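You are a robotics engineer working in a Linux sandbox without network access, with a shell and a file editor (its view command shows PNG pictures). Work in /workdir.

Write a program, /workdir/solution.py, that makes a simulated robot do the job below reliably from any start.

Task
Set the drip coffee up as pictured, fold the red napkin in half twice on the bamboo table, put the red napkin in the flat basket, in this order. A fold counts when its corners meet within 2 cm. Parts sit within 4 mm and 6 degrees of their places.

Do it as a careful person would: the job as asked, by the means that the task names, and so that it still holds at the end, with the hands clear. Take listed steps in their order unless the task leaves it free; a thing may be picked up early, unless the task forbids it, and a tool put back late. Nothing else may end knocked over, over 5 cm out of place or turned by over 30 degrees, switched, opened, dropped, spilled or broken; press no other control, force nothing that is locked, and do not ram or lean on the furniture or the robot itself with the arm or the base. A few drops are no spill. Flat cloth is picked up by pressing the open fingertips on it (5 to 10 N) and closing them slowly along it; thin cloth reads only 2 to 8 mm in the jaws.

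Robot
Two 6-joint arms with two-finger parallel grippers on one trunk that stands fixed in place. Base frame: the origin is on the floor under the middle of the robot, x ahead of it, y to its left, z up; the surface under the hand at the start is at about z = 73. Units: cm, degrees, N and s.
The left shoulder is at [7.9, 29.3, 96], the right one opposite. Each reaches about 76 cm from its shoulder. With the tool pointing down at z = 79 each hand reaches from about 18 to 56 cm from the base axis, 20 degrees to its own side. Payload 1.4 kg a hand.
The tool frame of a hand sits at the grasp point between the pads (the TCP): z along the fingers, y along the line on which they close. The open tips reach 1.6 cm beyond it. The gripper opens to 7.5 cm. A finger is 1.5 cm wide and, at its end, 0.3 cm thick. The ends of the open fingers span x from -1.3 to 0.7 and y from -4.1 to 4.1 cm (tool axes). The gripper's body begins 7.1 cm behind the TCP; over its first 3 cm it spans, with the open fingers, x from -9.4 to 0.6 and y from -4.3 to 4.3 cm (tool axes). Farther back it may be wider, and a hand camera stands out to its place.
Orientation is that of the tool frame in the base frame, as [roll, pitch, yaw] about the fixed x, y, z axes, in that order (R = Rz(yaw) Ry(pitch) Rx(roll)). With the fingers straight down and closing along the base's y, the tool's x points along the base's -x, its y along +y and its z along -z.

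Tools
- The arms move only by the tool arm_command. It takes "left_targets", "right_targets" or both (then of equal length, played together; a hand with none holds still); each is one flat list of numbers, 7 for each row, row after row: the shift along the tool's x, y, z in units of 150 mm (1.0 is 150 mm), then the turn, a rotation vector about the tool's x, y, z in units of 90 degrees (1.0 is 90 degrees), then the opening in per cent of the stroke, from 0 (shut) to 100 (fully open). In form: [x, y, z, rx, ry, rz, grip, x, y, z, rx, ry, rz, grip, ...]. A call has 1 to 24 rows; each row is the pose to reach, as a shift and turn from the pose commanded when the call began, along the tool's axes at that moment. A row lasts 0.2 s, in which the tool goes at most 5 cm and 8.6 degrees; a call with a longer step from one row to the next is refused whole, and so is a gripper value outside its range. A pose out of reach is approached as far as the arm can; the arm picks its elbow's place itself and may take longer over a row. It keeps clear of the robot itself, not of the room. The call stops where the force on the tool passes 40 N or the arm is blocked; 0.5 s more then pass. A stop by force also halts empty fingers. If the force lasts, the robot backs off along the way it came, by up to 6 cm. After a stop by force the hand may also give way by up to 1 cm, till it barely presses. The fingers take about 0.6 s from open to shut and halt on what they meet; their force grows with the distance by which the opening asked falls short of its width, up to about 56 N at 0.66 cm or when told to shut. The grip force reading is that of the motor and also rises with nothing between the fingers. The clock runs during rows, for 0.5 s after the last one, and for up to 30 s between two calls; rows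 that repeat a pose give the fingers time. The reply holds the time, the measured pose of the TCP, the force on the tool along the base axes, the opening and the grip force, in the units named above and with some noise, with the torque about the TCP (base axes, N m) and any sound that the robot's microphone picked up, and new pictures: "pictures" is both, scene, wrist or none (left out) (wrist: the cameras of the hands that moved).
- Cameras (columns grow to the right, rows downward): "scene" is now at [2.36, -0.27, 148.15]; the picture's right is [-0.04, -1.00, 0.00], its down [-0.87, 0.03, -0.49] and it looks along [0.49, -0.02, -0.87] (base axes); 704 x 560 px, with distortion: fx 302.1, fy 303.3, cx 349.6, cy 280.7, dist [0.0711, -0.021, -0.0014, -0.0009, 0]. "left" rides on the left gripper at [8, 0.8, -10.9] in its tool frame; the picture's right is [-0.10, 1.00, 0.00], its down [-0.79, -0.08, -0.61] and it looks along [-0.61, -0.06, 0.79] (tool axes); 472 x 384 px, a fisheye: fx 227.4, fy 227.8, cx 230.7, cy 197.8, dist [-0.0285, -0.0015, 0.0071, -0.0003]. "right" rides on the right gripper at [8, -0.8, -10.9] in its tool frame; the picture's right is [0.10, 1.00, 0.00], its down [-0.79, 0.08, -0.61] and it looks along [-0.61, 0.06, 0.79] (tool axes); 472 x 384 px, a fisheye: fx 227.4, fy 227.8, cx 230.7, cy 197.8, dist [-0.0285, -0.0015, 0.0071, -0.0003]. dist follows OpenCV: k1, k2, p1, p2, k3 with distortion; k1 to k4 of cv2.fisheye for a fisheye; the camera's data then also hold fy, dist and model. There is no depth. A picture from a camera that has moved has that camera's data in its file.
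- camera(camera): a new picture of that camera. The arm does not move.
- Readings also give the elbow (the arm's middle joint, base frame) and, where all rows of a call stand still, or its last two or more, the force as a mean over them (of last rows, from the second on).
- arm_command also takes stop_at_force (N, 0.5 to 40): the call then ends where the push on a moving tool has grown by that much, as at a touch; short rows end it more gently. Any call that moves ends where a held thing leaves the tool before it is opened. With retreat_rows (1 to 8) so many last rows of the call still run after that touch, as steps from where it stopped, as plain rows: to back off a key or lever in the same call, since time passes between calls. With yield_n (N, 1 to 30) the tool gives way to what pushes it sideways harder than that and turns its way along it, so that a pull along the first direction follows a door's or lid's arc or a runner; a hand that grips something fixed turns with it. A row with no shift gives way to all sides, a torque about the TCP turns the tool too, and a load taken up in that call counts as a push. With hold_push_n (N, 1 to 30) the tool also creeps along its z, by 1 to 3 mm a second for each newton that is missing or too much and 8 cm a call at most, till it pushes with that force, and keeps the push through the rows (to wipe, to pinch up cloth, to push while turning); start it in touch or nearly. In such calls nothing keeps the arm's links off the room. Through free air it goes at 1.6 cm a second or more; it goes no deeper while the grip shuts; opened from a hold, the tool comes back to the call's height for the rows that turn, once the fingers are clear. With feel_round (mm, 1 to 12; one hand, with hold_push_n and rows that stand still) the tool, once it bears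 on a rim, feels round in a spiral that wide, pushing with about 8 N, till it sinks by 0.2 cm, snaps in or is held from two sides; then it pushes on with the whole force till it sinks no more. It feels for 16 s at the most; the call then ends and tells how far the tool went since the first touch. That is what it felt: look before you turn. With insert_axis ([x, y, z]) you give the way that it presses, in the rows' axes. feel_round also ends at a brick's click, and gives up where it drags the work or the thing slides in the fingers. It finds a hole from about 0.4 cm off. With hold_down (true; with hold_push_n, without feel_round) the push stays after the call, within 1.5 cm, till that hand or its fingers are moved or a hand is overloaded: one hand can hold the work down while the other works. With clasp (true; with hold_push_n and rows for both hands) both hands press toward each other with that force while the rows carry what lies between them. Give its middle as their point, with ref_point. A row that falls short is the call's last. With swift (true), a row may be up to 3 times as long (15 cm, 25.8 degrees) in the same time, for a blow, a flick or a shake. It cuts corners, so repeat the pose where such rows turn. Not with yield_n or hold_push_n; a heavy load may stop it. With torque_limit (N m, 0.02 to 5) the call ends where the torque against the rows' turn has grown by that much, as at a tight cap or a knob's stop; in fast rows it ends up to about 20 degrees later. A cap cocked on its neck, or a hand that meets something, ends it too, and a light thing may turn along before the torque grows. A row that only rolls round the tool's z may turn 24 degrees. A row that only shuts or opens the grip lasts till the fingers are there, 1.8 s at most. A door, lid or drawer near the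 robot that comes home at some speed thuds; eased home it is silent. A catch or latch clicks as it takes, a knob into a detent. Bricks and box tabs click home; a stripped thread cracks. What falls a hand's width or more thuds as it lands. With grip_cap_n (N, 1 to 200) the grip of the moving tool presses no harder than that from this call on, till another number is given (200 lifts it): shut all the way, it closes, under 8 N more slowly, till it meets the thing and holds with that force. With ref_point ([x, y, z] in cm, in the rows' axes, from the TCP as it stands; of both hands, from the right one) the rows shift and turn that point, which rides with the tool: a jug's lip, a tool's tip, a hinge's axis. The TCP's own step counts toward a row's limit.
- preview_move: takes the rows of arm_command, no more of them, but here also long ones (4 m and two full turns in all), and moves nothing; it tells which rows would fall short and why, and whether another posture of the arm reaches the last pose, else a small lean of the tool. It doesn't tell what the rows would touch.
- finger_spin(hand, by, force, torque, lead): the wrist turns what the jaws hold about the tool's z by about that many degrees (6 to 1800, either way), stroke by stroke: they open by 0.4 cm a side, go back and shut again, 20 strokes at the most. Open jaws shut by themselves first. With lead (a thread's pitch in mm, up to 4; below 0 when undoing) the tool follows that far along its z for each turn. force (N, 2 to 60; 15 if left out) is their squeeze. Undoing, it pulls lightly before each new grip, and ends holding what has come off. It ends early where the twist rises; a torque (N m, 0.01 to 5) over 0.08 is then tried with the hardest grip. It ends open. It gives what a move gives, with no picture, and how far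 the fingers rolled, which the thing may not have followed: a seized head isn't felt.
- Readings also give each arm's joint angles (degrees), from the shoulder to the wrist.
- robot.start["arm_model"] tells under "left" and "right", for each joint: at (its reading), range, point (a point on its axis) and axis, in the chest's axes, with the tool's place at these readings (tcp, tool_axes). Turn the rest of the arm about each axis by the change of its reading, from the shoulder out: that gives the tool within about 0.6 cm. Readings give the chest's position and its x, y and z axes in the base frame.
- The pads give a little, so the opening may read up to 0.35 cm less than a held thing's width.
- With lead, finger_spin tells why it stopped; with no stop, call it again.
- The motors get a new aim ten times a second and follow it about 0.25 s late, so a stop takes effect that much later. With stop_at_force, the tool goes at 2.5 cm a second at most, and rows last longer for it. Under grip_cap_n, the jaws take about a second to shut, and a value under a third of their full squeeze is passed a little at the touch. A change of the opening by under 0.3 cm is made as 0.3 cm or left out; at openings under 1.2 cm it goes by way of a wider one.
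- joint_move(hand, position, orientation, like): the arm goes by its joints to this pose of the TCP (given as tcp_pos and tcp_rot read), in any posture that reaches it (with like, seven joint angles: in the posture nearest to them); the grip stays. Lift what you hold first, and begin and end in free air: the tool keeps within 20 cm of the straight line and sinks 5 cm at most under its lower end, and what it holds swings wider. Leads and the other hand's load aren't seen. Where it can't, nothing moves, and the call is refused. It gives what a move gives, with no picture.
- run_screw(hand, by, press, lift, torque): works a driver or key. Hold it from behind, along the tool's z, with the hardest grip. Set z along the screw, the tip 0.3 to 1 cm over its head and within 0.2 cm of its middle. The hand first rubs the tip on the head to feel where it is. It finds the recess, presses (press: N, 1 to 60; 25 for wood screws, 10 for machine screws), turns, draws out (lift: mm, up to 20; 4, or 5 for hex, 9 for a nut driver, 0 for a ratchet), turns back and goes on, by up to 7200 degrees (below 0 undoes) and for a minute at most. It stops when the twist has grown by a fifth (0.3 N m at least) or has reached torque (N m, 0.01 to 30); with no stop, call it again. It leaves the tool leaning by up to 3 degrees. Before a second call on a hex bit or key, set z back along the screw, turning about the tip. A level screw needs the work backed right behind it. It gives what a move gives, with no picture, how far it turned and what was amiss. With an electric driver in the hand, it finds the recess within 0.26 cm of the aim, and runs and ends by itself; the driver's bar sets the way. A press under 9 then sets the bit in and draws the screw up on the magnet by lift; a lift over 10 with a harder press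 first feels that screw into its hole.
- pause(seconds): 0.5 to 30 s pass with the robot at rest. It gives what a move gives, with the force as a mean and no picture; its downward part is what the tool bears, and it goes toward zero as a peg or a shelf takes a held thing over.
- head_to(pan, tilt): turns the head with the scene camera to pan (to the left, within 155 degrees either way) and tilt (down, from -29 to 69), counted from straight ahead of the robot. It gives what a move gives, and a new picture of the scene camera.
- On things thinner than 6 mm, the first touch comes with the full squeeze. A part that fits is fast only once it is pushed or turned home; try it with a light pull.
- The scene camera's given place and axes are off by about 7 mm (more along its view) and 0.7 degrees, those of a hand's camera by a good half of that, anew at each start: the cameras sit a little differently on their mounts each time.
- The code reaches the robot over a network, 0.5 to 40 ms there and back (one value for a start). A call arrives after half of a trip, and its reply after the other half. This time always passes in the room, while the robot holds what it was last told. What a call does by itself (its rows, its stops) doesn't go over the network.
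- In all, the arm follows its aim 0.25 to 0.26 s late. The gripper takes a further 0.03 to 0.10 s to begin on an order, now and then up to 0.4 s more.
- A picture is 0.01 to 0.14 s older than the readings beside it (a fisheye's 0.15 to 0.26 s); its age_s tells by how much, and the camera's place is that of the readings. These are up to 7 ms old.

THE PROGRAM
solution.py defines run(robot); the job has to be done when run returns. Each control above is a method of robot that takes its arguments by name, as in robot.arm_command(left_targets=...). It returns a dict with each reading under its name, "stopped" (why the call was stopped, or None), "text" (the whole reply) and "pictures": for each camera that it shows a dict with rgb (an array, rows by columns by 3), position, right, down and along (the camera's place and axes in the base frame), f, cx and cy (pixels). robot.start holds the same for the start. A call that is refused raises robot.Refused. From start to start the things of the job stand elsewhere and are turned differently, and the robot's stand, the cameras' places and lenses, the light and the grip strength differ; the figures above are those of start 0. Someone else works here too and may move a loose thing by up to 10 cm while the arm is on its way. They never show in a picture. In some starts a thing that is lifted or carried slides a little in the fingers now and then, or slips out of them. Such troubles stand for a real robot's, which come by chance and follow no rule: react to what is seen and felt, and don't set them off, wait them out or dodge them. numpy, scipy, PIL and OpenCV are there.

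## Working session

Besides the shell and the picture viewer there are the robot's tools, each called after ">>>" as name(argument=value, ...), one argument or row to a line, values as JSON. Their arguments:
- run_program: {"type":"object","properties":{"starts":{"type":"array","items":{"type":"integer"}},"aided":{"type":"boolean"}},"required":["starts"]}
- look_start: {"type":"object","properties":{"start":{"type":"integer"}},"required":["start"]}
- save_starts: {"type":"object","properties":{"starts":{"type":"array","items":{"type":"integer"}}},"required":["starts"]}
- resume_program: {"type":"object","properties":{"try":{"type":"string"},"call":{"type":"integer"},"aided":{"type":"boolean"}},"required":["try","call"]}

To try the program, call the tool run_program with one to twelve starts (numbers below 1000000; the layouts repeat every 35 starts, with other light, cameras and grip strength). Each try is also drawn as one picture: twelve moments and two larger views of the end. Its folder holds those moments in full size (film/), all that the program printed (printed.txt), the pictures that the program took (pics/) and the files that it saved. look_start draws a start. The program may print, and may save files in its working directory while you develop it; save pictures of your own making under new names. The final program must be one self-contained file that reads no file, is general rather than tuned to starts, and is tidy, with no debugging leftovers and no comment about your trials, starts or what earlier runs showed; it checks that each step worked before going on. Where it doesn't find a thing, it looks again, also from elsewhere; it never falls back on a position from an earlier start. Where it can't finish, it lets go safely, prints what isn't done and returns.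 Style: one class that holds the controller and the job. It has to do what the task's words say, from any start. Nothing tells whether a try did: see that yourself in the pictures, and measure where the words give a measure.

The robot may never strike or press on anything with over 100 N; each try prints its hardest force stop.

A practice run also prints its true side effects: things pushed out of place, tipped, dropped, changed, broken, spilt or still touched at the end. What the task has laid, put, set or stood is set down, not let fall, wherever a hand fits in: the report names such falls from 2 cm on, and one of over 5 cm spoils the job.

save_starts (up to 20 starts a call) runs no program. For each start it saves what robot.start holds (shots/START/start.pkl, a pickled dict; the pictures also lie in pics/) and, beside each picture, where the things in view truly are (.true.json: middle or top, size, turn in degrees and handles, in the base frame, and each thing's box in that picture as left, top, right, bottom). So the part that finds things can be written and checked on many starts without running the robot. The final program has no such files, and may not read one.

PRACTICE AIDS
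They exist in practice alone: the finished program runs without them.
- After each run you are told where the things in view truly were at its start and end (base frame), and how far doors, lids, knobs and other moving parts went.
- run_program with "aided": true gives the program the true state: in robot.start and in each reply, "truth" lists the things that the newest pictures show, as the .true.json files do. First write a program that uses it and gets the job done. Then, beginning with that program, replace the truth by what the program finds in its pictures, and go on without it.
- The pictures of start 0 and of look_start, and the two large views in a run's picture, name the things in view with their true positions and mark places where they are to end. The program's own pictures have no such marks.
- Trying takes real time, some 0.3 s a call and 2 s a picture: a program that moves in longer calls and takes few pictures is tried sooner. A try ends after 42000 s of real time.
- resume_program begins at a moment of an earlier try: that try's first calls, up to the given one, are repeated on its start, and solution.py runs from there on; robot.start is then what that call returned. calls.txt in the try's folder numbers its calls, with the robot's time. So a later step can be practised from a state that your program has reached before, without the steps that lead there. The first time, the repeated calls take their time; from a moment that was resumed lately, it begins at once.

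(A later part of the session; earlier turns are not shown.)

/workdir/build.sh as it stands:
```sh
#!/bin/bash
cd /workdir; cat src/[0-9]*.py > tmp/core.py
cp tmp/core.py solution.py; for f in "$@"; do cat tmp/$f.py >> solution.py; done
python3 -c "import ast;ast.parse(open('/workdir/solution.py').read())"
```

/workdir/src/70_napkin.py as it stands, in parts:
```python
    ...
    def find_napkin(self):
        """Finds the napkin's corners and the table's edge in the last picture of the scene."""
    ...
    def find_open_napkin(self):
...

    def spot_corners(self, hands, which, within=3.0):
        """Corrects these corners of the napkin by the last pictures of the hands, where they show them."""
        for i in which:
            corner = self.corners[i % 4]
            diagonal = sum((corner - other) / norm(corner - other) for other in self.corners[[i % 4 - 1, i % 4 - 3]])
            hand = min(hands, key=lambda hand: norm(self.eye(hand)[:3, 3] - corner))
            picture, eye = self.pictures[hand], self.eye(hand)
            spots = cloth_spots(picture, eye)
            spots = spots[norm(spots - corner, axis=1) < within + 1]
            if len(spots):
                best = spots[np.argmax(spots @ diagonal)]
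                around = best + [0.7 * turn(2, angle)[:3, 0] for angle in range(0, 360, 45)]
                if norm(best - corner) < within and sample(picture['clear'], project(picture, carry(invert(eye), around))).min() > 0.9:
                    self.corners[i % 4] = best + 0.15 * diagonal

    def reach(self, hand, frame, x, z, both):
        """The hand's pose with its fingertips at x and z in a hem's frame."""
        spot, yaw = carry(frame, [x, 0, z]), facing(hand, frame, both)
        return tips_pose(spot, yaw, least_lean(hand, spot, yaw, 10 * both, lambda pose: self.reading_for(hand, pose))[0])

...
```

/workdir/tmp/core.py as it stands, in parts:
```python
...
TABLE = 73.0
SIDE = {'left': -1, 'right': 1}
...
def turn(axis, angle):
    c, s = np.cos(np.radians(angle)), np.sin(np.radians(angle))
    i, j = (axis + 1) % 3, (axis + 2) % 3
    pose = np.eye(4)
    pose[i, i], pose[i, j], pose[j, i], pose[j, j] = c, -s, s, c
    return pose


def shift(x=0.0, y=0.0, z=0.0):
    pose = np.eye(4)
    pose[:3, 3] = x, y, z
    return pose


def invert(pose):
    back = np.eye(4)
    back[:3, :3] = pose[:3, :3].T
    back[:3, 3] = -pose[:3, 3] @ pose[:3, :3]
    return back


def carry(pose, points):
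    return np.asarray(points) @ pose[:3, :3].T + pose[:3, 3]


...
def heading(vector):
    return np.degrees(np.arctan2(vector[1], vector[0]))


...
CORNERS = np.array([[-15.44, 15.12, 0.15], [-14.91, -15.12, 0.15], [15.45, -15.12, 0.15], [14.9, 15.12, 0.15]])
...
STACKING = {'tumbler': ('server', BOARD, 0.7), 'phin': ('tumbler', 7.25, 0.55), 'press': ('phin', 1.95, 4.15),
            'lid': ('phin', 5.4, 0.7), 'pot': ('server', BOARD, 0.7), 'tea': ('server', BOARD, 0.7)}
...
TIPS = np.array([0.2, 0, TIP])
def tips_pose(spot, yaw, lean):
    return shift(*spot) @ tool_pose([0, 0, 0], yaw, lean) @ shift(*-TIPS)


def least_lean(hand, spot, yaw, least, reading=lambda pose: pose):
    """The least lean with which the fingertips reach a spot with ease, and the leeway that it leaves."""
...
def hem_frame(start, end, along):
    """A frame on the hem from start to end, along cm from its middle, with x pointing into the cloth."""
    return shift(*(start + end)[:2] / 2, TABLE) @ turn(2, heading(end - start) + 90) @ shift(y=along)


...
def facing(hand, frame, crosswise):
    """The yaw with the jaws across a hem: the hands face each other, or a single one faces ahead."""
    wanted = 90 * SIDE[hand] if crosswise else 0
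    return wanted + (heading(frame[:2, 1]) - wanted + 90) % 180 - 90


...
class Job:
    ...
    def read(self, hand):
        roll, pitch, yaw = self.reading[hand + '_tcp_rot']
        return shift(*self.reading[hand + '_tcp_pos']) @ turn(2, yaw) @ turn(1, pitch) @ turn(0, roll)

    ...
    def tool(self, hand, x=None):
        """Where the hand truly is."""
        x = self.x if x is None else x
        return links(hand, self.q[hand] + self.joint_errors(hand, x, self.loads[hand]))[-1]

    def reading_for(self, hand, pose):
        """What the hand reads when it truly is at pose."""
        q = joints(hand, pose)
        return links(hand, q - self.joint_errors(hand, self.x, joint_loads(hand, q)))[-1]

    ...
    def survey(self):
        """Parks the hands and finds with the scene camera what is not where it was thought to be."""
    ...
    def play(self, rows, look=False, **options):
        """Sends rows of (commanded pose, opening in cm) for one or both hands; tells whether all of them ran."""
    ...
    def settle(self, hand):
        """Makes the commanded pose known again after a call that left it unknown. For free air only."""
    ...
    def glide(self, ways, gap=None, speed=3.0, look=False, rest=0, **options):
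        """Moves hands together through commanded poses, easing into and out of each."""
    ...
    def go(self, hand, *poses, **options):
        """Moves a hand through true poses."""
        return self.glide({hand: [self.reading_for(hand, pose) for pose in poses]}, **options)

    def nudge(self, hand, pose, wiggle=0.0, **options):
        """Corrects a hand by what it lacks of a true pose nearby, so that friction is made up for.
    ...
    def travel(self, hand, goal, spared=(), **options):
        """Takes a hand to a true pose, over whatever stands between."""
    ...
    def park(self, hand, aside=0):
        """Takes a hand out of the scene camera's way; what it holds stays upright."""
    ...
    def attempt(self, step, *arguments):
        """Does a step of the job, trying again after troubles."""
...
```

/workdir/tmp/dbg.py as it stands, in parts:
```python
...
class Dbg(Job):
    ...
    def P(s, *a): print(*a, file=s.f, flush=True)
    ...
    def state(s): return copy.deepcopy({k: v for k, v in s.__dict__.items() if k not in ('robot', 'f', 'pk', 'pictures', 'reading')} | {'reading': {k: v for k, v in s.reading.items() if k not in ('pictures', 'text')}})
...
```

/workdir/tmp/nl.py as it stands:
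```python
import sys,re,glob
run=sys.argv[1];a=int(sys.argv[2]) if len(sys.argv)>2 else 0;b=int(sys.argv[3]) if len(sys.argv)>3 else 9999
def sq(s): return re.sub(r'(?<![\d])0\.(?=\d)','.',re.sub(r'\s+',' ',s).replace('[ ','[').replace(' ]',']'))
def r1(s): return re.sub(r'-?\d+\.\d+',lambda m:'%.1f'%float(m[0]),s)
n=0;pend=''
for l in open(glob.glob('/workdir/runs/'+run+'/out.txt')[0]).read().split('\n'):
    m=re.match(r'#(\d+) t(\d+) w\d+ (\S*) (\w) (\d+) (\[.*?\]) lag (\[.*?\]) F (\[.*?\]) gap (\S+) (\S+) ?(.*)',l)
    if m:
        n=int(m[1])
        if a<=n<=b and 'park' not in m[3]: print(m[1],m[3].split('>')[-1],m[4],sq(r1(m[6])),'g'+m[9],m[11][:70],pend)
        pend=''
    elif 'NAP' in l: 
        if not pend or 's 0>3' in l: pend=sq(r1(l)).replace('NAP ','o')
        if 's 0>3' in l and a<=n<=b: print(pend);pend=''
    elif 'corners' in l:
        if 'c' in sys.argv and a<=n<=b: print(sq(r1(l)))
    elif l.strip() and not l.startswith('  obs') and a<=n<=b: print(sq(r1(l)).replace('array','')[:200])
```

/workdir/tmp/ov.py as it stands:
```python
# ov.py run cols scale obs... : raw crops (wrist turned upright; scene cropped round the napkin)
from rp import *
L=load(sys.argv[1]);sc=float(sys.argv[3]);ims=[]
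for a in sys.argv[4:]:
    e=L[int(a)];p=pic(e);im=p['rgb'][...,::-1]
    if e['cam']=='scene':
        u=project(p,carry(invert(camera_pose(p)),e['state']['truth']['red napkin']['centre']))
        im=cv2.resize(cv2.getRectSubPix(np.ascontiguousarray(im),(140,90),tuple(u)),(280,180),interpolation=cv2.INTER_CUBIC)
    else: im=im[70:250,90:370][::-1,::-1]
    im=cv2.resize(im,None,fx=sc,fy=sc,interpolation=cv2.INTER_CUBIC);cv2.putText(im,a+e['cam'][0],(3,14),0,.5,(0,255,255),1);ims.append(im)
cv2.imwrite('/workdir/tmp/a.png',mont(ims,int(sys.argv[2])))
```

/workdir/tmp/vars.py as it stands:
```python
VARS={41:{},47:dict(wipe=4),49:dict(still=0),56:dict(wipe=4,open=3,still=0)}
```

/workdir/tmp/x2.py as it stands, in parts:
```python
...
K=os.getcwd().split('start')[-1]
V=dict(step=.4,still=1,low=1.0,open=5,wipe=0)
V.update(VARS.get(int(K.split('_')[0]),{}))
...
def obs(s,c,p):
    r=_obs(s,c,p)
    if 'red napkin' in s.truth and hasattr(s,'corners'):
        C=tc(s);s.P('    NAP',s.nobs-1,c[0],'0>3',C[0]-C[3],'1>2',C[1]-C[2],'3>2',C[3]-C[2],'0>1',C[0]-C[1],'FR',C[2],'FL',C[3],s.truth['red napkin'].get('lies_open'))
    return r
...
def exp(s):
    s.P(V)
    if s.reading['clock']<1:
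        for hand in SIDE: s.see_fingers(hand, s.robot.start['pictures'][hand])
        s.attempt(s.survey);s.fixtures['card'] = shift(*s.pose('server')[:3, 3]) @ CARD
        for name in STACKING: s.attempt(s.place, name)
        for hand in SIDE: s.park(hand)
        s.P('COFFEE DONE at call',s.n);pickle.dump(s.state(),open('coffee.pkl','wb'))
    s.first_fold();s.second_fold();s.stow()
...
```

View /workdir/tmp/a.png

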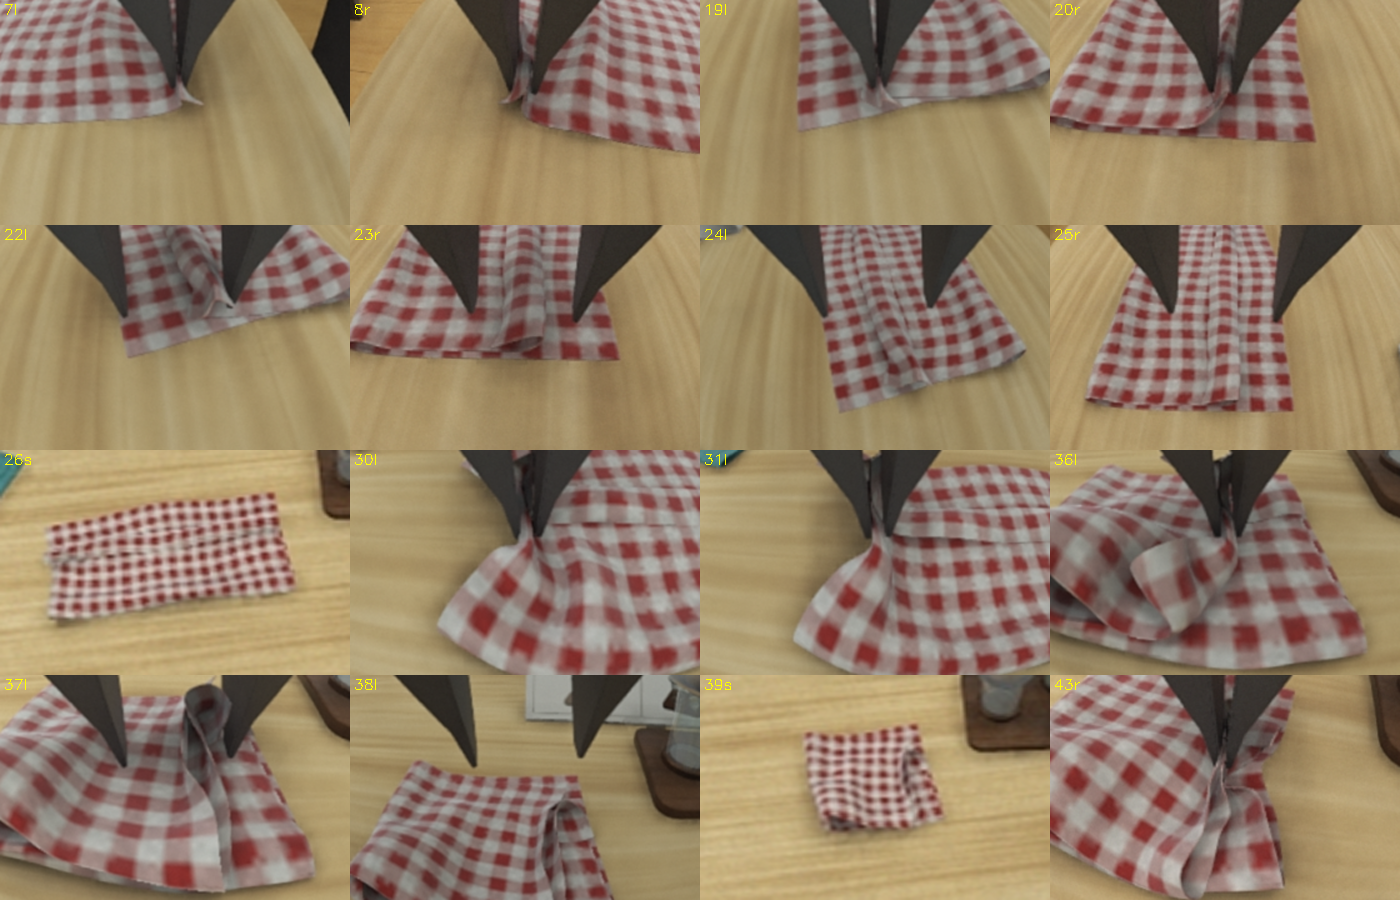

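```bash
cd /workdir; cp src/70_napkin.py tmp/70_edge_v1.txt
python3 - <<'E'
s=open('/workdir/src/70_napkin.py').read()
i=s.index("    def reach(self")
s=s[:i]+'''    def reach(self, hand, frame, x, z, both, roll=0.0):
        """The hand's pose with its fingertips at x and z in a frame on the table; a roll lifts the one ahead."""
        spot, yaw = carry(frame, [x, 0, z]), facing(hand, frame, both)
        pose = tips_pose(spot, yaw, least_lean(hand, spot, yaw, 10 * both, lambda pose: self.reading_for(hand, pose))[0])
        pivot = frame @ shift(x, 0, z)
        return pivot @ turn(1, -roll) @ invert(pivot) @ pose

    def sweep(self, frames, *spots, roll=0.0, **options):
        """Moves the hands' fingertips through spots (x, z), each in its own frame."""
        ways = {hand: [self.reading_for(hand, self.reach(hand, frame, x, z, len(frames) > 1, roll)) for x, z in spots]
                for hand, frame in frames.items()}
        if not self.glide(ways, **options):
            raise RuntimeError('the arms did not get to where they were sent')

    def pinch(self, frames, gap, force, scoop=0.0, roll=0.0):
        """Gathers cloth between the fingers at the frames that a function gives, and lifts it a little.

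        With scoop, the fingertip ahead holds the layers still while the other one sweeps them up.
        """
        hands = list(frames())
        both = len(hands) > 1
        for hand in hands:
            self.travel(hand, self.reach(hand, frames()[hand], 0, 11, both, roll), gap=gap, look=True)
        for height in (4.5, 1.2):
            self.spot_corners(hands)
            self.sweep(frames(), (0, height), roll=roll, speed=2.0, look=True)
        self.spot_corners(hands, 1.0)
        self.anchor.pop('napkin', None)
        for hand, frame in frames().items():
            goal = self.reach(hand, frame, 0, 0.9, both, roll)
            for _ in range(2):
                if abs((invert(frame) @ (goal - self.tool(hand)))[0, 3]) > 0.12:
                    self.nudge(hand, goal)
        self.play({hand: [(self.aim[hand], gap)] * 6 for hand in hands}, hold_push_n=force, grip_cap_n=200)
        self.pinched = {hand: carry(invert(frame) @ self.tool(hand), TIPS) for hand, frame in frames().items()}
        for _ in range(4):
            gaps = {hand: self.reading[hand + '_finger_gap'] for hand in hands}
            shares = [*np.linspace(0, 1, int(max(gaps.values()) / V['step']) + 2)[1:], 1]
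            if self.play({hand: [(shift(*frame[:3, 0] * share * gaps[hand] / 2 * scoop) @ self.aim[hand], gaps[hand] * (1 - share))
                                 for share in shares] for hand, frame in frames().items()}, look=True, hold_push_n=force):
                break
        self.glide({hand: [shift(z=5) @ self.aim[hand]] for hand in hands}, gap=0, speed=1.2, look=True)
        for hand in hands:
            self.settle(hand)
        if min(self.reading[hand + '_finger_gap'] for hand in hands) < 0.09:
            raise RuntimeError('the fingers did not catch the napkin')

    def hoist(self, hands, height):
        frames = {hand: shift(*carry(self.tool(hand), TIPS)[:2], TABLE) @ turn(2, heading(self.tool(hand)[:2, 1])) for hand in hands}
        self.sweep(frames, (0, height), speed=1.5, look=True)

    def lay(self, frames, length, floor=0.0):
        """Lays hanging cloth down so that it trails flat behind the hands, which end at the frames, and lets go."""
        drag = V['drag']
        self.sweep(frames, (-length - drag, floor + length + 2), speed=2.0, look=True)
        self.sweep(frames, (-length - drag + 3, floor + length - 0.5), (-length / 2, floor + length / 2), speed=1.2, look=True)
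        self.sweep(frames, (-1.5, floor + 1.6), (0, floor + V['low']), speed=1.2, look=True)
        self.glide({hand: [self.aim[hand]] for hand in frames}, gap=V['open'], rest=4, look=True)
        if V['wipe']:
            self.glide({hand: [shift(*frame[:3, 0] * V['wipe']) @ shift(z=0.5) @ self.aim[hand]] for hand, frame in frames.items()}, speed=1.0, look=True)
        self.sweep(frames, (V['wipe'], floor + 8), speed=2.0, look=True)

    def first_fold(self):
        def frames():
            left, right = (self.corners[0] + self.corners[3]) / 2, (self.corners[1] + self.corners[2]) / 2
            return {hand: hem_frame(left, right, -SIDE[hand] * (15.1 - V['side'])) for hand in SIDE}

        self.survey()
        self.find_open_napkin()
        self.pinch(frames, V['gap1'], 7)
        self.hoist(SIDE, 15)
        y = self.corners[:, 1].mean()
        self.lay({hand: shift(max(self.edge + 19, 42), y - SIDE[hand] * (15.1 - V['side']), TABLE) for hand in SIDE}, 15.2 - V['gap1'] / 2)

    def second_fold(self):
        def frames():
            far, near = self.corners[2:].mean(0), self.corners[:2].mean(0)
            return {V['hand']: hem_frame(far, near, V['along'])}

        self.survey()
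        self.find_napkin()
        self.pinch(frames, V['gap2'], V['force2'])
        self.hoist([V['hand']], 16)
        x, y = self.corners[:, :2].mean(0)
        self.lay({V['hand']: shift(x + V['along'], y - 5, TABLE) @ turn(2, -90)}, 15.2 - V['gap2'] / 2)

    def stow(self):
        self.survey()
        self.find_napkin()
        self.pinch(lambda: {'right': hem_frame(*self.corners[1:3], 0) @ shift(V['gap3'] / 2 - 0.6)}, V['gap3'], V['force3'], V['scoop'], V['roll'])
        self.hoist(['right'], 15)
        x, y = self.corners[:, :2].mean(0)
        self.lay({'right': shift(x, y - 3, TABLE) @ turn(2, -90)}, 15.2 - V['gap3'])
        self.survey()
'''
s=s.replace('''    def spot_corners(self, hands, which, within=3.0):
        """Corrects these corners of the napkin by the last pictures of the hands, where they show them."""
        for i in which:
''','''    def spot_corners(self, hands, within=3.0):
        """Corrects the napkin's corners by the last pictures of the hands, where they show them."""
        if 'napkin' in self.anchor:
            corners = carry(self.pose('napkin'), CORNERS)
            self.corners = np.roll(corners, -np.argmin(corners[:, 0] - corners[:, 1]), 0)
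            return
        for i in range(4):
''')
open('/workdir/src/70_napkin.py','w').write(s)
s=open('/workdir/tmp/x2.py').read()
s=s.replace("V=dict(step=.4,still=1,low=1.0,open=5,wipe=0)","V=dict(step=.5,low=1.0,open=4,wipe=4,drag=3,side=2.2,gap1=5,gap2=5,force2=7,along=0,hand='right',gap3=5,force3=8,scoop=1,roll=4,coffee=0)")
s=s.replace("        for name in STACKING: s.attempt(s.place, name)\n        for hand in SIDE: s.park(hand)\n        s.P('COFFEE DONE at call',s.n);pickle.dump(s.state(),open('coffee.pkl','wb'))","    if s.reading['clock']<100 and V['coffee']:\n        for name in STACKING: s.attempt(s.place, name)\n        for hand in SIDE: s.park(hand)\n        s.P('COFFEE DONE at call',s.n);pickle.dump(s.state(),open('coffee.pkl','wb'))")
open('/workdir/tmp/x2.py','w').write(s)
E
echo "VARS={76:{},77:dict(force2=10,gap2=6.5,along=2),96:dict(along=-3,wipe=0),99:dict(force2=5,gap2=6,scoop=0),93:dict(along=-5.5,roll=7,gap3=4),78:dict(along=4,hand='left',gap1=6,side=3)}" > tmp/vars.py; ./build.sh dbg vars x2
```

```text
(no output)
```

>>> run_program(
  starts=[76,77,96,99,93,78],
  aided=true,
)

```text
start 76: the program ran to its end; ended at 46 s after 17 calls; force stops 0; side effects: guest napkin is still touched; picture: runs/018_start76/film.png
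truly, at the start (base frame, cm): coffee server middle [56.1, -22.8, 73.9], turned -94.0 degrees; small tumbler middle [38.5, -13.8, 76.9], turned -152.0 degrees; phin cup middle [31.0, -23.6, 76.0], turned -172.0 degrees; phin press middle [29.7, -13.2, 75.0], turned -174.0 degrees; phin lid middle [42.5, -23.5, 74.5], turned -86.0 degrees; milk pot middle [33.9, -31.6, 75.3], turned -95.0 degrees; small tea cup middle [42.5, -32.3, 75.1], turned -91.0 degrees; red napkin middle [45.2, 7.6, 73.0], its own corners [[29.3, 23.1, 73.1], [29.8, -7.2, 73.1], [60.2, -7.3, 73.1], [59.6, 23.0, 73.1]], 100% lying open; bamboo table top [60.0, 21.5, 73.0], turned -90.0 degrees; guest basket top [42.6, -47.4, 73.4], turned -85.0 degrees; flat basket middle [42.6, -47.4, 74.2], turned -85.0 degrees; coffee leaflet middle [75.3, -23.4, 86.3], turned -90.0 degrees
truly, at the end (base frame, cm): coffee server middle [56.1, -22.8, 73.9], turned -94.0 degrees; small tumbler middle [38.5, -13.8, 76.9], turned -152.0 degrees; phin cup middle [31.0, -23.6, 76.0], turned -172.0 degrees; phin press middle [29.7, -13.2, 75.0], turned -174.0 degrees; phin lid middle [42.5, -23.5, 74.5], turned -86.0 degrees; red napkin middle [46.1, 6.5, 73.4], its own corners [[32.0, 23.1, 73.1], [31.7, -7.3, 73.1], [56.5, -10.3, 73.1], [62.2, 19.5, 73.1]], 95% lying open; bamboo table top [60.0, 21.5, 73.0], turned -90.0 degrees; guest basket top [42.6, -47.4, 73.4], turned -85.0 degrees; teal t-shirt middle [51.6, 50.5, 73.2], its own corners (two of the hem, then the upper outer ends) [[29.7, 32.3, 73.2], [27.3, 65.5, 73.2], [61.3, 76.5, 73.3], [64.8, 26.2, 73.3]], the middle of its top edge [71.8, 52.0, 73.2], 100% lying open; coffee leaflet middle [75.3, -23.4, 86.3], turned -90.0 degrees; flat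 basket middle [42.6, -47.4, 74.2], turned -85.0 degrees

start 77: the program ran to its end; ended at 42 s after 18 calls; force stops 0; side effects: guest napkin is still touched; picture: runs/018_start77/film.png
truly, at the start (base frame, cm): coffee server middle [51.9, -24.5, 73.9], turned -72.0 degrees; small tumbler middle [37.8, -15.2, 76.9], turned -92.0 degrees; phin cup middle [28.8, -23.8, 76.0], turned -84.0 degrees; phin press middle [27.2, -12.2, 75.0], turned -81.0 degrees; phin lid middle [37.8, -23.9, 74.5], turned -89.0 degrees; milk pot middle [26.5, -32.3, 75.3], turned -83.0 degrees; small tea cup middle [36.4, -32.7, 75.1], turned -111.0 degrees; red napkin middle [37.5, 6.6, 73.0], its own corners [[22.8, 23.2, 73.1], [21.0, -7.0, 73.1], [51.3, -9.3, 73.1], [53.0, 20.9, 73.1]], 100% lying open; bamboo table top [55.0, 21.5, 73.0], turned -90.0 degrees; guest basket top [35.7, -47.6, 73.4], turned -91.0 degrees; flat basket middle [35.7, -47.6, 74.2], turned -91.0 degrees
truly, at the end (base frame, cm): coffee server middle [51.9, -24.5, 73.9], turned -72.0 degrees; small tumbler middle [37.8, -15.2, 76.9], turned -92.0 degrees; phin cup middle [28.8, -23.8, 76.0], turned -84.0 degrees; phin press middle [27.2, -12.2, 75.0], turned -81.0 degrees; phin lid middle [37.8, -23.9, 74.5], turned -89.0 degrees; milk pot middle [26.5, -32.3, 75.3], turned -83.0 degrees; red napkin middle [37.9, 5.5, 73.5], its own corners [[25.0, 22.5, 73.1], [23.3, -7.8, 73.1], [47.0, -11.7, 73.1], [54.4, 17.7, 73.1]], 92% lying open; bamboo table top [55.0, 21.5, 73.0], turned -90.0 degrees; teal t-shirt middle [46.6, 50.5, 73.2], its own corners (two of the hem, then the upper outer ends) [[24.7, 32.3, 73.2], [22.3, 65.5, 73.2], [56.3, 76.5, 73.3], [59.8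, 26.2, 73.3]], the middle of its top edge [66.8, 52.0, 73.2], 100% lying open; coffee leaflet middle [75.1, -23.7, 86.3], turned -97.0 degrees; flat basket middle [35.7, -47.6, 74.2], turned -91.0 degrees

start 96: the program ran to its end; ended at 47 s after 18 calls; force stops 0; side effects: guest napkin is still touched; picture: runs/018_start96/film.png
truly, at the start (base frame, cm): coffee server middle [55.0, -18.4, 73.9], turned -89.0 degrees; small tumbler middle [39.3, -9.7, 76.9], turned -95.0 degrees; phin cup middle [33.0, -18.7, 76.0], turned -90.0 degrees; phin press middle [30.8, -8.3, 75.0], turned -68.0 degrees; phin lid middle [42.7, -18.6, 74.5], turned -80.0 degrees; milk pot middle [28.8, -34.7, 75.3], turned 38.0 degrees; small tea cup middle [34.2, -26.8, 75.1], turned -85.0 degrees; red napkin middle [41.1, 11.3, 73.0], its own corners [[25.7, 27.3, 73.1], [25.2, -2.9, 73.1], [55.5, -4.1, 73.1], [56.1, 26.2, 73.1]], 100% lying open; bamboo table top [60.0, 26.5, 73.0], turned -90.0 degrees; guest basket top [44.1, -43.2, 73.4], turned -88.0 degrees; flat basket middle [44.1, -43.2, 74.2], turned -88.0 degrees
truly, at the end (base frame, cm): coffee server middle [55.0, -18.4, 73.9], turned -89.0 degrees; small tumbler middle [39.3, -9.7, 76.9], turned -95.0 degrees; phin cup middle [33.0, -18.7, 76.0], turned -90.0 degrees; phin press middle [30.8, -8.3, 75.0], turned -68.0 degrees; phin lid middle [42.7, -18.6, 74.5], turned -80.0 degrees; red napkin middle [42.0, 12.1, 73.5], its own corners [[28.2, 27.6, 73.1], [28.0, -2.7, 73.1], [57.0, -1.5, 73.1], [52.3, 28.4, 73.1]], 93% lying open; bamboo table top [60.0, 26.5, 73.0], turned -90.0 degrees; teal t-shirt middle [51.6, 55.5, 73.2], its own corners (two of the hem, then the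 upper outer ends) [[29.7, 37.3, 73.2], [27.3, 70.5, 73.2], [61.3, 81.5, 73.3], [64.8, 31.2, 73.3]], the middle of its top edge [71.8, 57.0, 73.2], 100% lying open; flat basket middle [44.1, -43.2, 74.2], turned -88.0 degrees; coffee leaflet middle [78.4, -24.4, 86.3], turned -77.0 degrees

start 99: the program ran to its end; ended at 193 s after 64 calls; force stops 0; side effects: none; picture: runs/018_start99/film.png
truly, at the start (base frame, cm): coffee server middle [50.4, -17.5, 73.9], turned -91.0 degrees; small tumbler middle [37.0, -8.9, 76.9], turned -79.0 degrees; phin cup middle [27.6, -19.5, 76.0], turned -87.0 degrees; phin press middle [24.9, -7.3, 75.0], turned 63.0 degrees; phin lid middle [38.1, -17.9, 74.5], turned -103.0 degrees; milk pot middle [26.9, -27.5, 75.3], turned -82.0 degrees; small tea cup middle [34.8, -28.2, 75.1], turned -81.0 degrees; red napkin middle [37.6, 13.0, 73.0], its own corners [[21.8, 28.6, 73.1], [22.1, -1.7, 73.1], [52.5, -1.9, 73.1], [52.1, 28.3, 73.1]], 100% lying open; bamboo table top [55.0, 26.5, 73.0], turned -90.0 degrees; guest basket top [39.2, -43.3, 73.4], turned -89.0 degrees; flat basket middle [39.2, -43.3, 74.2], turned -89.0 degrees; coffee leaflet middle [72.6, -16.8, 86.3], turned -80.0 degrees
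truly, at the end (base frame, cm): coffee server middle [50.4, -17.5, 73.9], turned -91.0 degrees; small tumbler middle [37.0, -8.9, 76.9], turned -79.0 degrees; phin cup middle [27.6, -19.5, 76.0], turned -87.0 degrees; phin press middle [24.9, -7.3, 75.0], turned 63.0 degrees; phin lid middle [38.1, -17.9, 74.5], turned -103.0 degrees; milk pot middle [26.9, -27.5, 75.3], turned -82.0 degrees; small tea cup middle [34.8, -28.2, 75.1], turned -81.0 degrees; red napkin middle [36.0, 9.6, 74.0], its own corners [[34.2, 15.5, 73.1], [31.8, 10.7, 73.1], [36.9, 12.8, 73.1], [37.5, 16.0, 73.3]], 25% lying open; bamboo table top [55.0, 26.5, 73.0], turned -90.0 degrees; guest basket top [39.2, -43.3, 73.4], turned -89.0 degrees; flat basket middle [39.2, -43.3, 74.2], turned -89.0 degrees; teal t-shirt middle [46.6, 55.5, 73.2], its own corners (two of the hem, then the upper outer ends) [[24.7, 37.3, 73.2], [22.3, 70.5, 73.2], [56.3, 81.5, 73.3], [59.8, 31.2, 73.3]], the middle of its top edge [66.8, 57.0, 73.2], 100% lying open

start 93: the program ran to its end; ended at 44 s after 16 calls; force stops 0; side effects: guest napkin is still touched; picture: runs/018_start93/film.png
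truly, at the start (base frame, cm): coffee server middle [64.5, -23.6, 73.9], turned 3.0 degrees; small tumbler middle [50.1, -15.2, 76.9], turned -70.0 degrees; phin cup middle [39.2, -22.4, 76.0], turned -93.0 degrees; phin press middle [35.1, -14.2, 75.0], turned -88.0 degrees; phin lid middle [50.3, -24.1, 74.5], turned -83.0 degrees; milk pot middle [34.9, -33.9, 75.3], turned 174.0 degrees; small tea cup middle [44.4, -31.7, 75.1], turned -102.0 degrees; red napkin middle [48.0, 6.5, 73.0], its own corners [[32.0, 21.8, 73.1], [32.7, -8.4, 73.1], [63.1, -8.2, 73.1], [62.3, 22.0, 73.1]], 100% lying open; bamboo table top [65.0, 21.5, 73.0], turned -90.0 degrees; guest basket top [51.0, -47.1, 73.4], turned -87.0 degrees; flat basket middle [51.0, -47.1, 74.2], turned -87.0 degrees
truly, at the end (base frame, cm): coffee server middle [64.5, -23.6, 73.9], turned 3.0 degrees; small tumbler middle [50.1, -15.2, 76.9], turned -70.0 degrees; phin cup middle [39.2, -22.4, 76.0], turned -93.0 degrees; phin press middle [35.1, -14.2, 75.0], turned -88.0 degrees; red napkin middle [48.2, 6.1, 73.3], its own corners [[35.2, 22.2, 73.1], [34.8, -8.1, 73.1], [59.5, -9.6, 73.1], [61.2, 20.6, 73.1]], 87% lying open; bamboo table top [65.0, 21.5, 73.0], turned -90.0 degrees; guest basket top [51.0, -47.1, 73.4], turned -87.0 degrees; teal t-shirt middle [56.6, 50.5, 73.2], its own corners (two of the hem, then the upper outer ends) [[34.7, 32.3, 73.2], [32.3, 65.5, 73.2], [66.3, 76.5, 73.3], [69.8, 26.2, 73.3]], the middle of its top edge [76.8, 52.0, 73.2], 100% lying open; flat basket middle [51.0, -47.1, 74.2], turned -87.0 degrees; coffee leaflet middle [86.3, -26.3, 86.3], turned -89.0 degrees

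start 78: the program ran to its end; ended at 188 s after 66 calls; force stops 1, the hardest at 40 N; side effects: none; picture: runs/018_start78/film.png
truly, at the start (base frame, cm): coffee server middle [50.9, -15.8, 73.9], turned -81.0 degrees; small tumbler middle [37.6, -4.3, 76.9], turned -104.0 degrees; phin cup middle [27.2, -17.8, 76.0], turned -86.0 degrees; phin press middle [29.3, -6.8, 75.0], turned 15.0 degrees; phin lid middle [38.2, -12.6, 74.5], turned -86.0 degrees; milk pot middle [21.5, -28.7, 75.3], turned -62.0 degrees; small tea cup middle [36.0, -21.8, 75.1], turned -105.0 degrees; red napkin middle [42.7, 15.6, 73.0], its own corners [[26.1, 30.3, 73.1], [28.0, 0.1, 73.1], [58.4, 1.5, 73.1], [56.4, 31.7, 73.1]], 100% lying open; bamboo table top [55.0, 31.5, 73.0], turned -90.0 degrees; guest basket top [37.7, -37.7, 73.4], turned -93.0 degrees; flat basket middle [37.7, -37.7, 74.2], turned -93.0 degrees; coffee leaflet middle [71.4, -6.0, 86.3], turned -90.0 degrees
truly, at the end (base frame, cm): coffee server middle [50.9, -15.8, 73.9], turned -81.0 degrees; small tumbler middle [37.6, -4.3, 76.9], turned -104.0 degrees; phin cup middle [27.2, -17.8, 76.0], turned -86.0 degrees; phin press middle [29.3, -6.8, 75.0], turned 15.0 degrees; phin lid middle [38.2, -12.6, 74.5], turned -86.0 degrees; milk pot middle [21.5, -28.7, 75.3], turned -62.0 degrees; small tea cup middle [36.0, -21.8, 75.1], turned -105.0 degrees; red napkin middle [41.4, 10.5, 74.2], its own corners [[35.2, 13.8, 73.2], [38.1, 12.2, 73.0], [41.8, 16.9, 73.1], [37.4, 16.2, 73.1]], 17% lying open; bamboo table top [55.0, 31.5, 73.0], turned -90.0 degrees; guest basket top [37.7, -37.7, 73.4], turned -93.0 degrees; flat basket middle [37.7, -37.7, 74.2], turned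 -93.0 degrees; teal t-shirt middle [46.6, 60.5, 73.2], its own corners (two of the hem, then the upper outer ends) [[24.7, 42.3, 73.2], [22.3, 75.5, 73.2], [56.3, 86.5, 73.3], [59.8, 36.2, 73.3]], the middle of its top edge [66.8, 62.0, 73.2], 100% lying open
```

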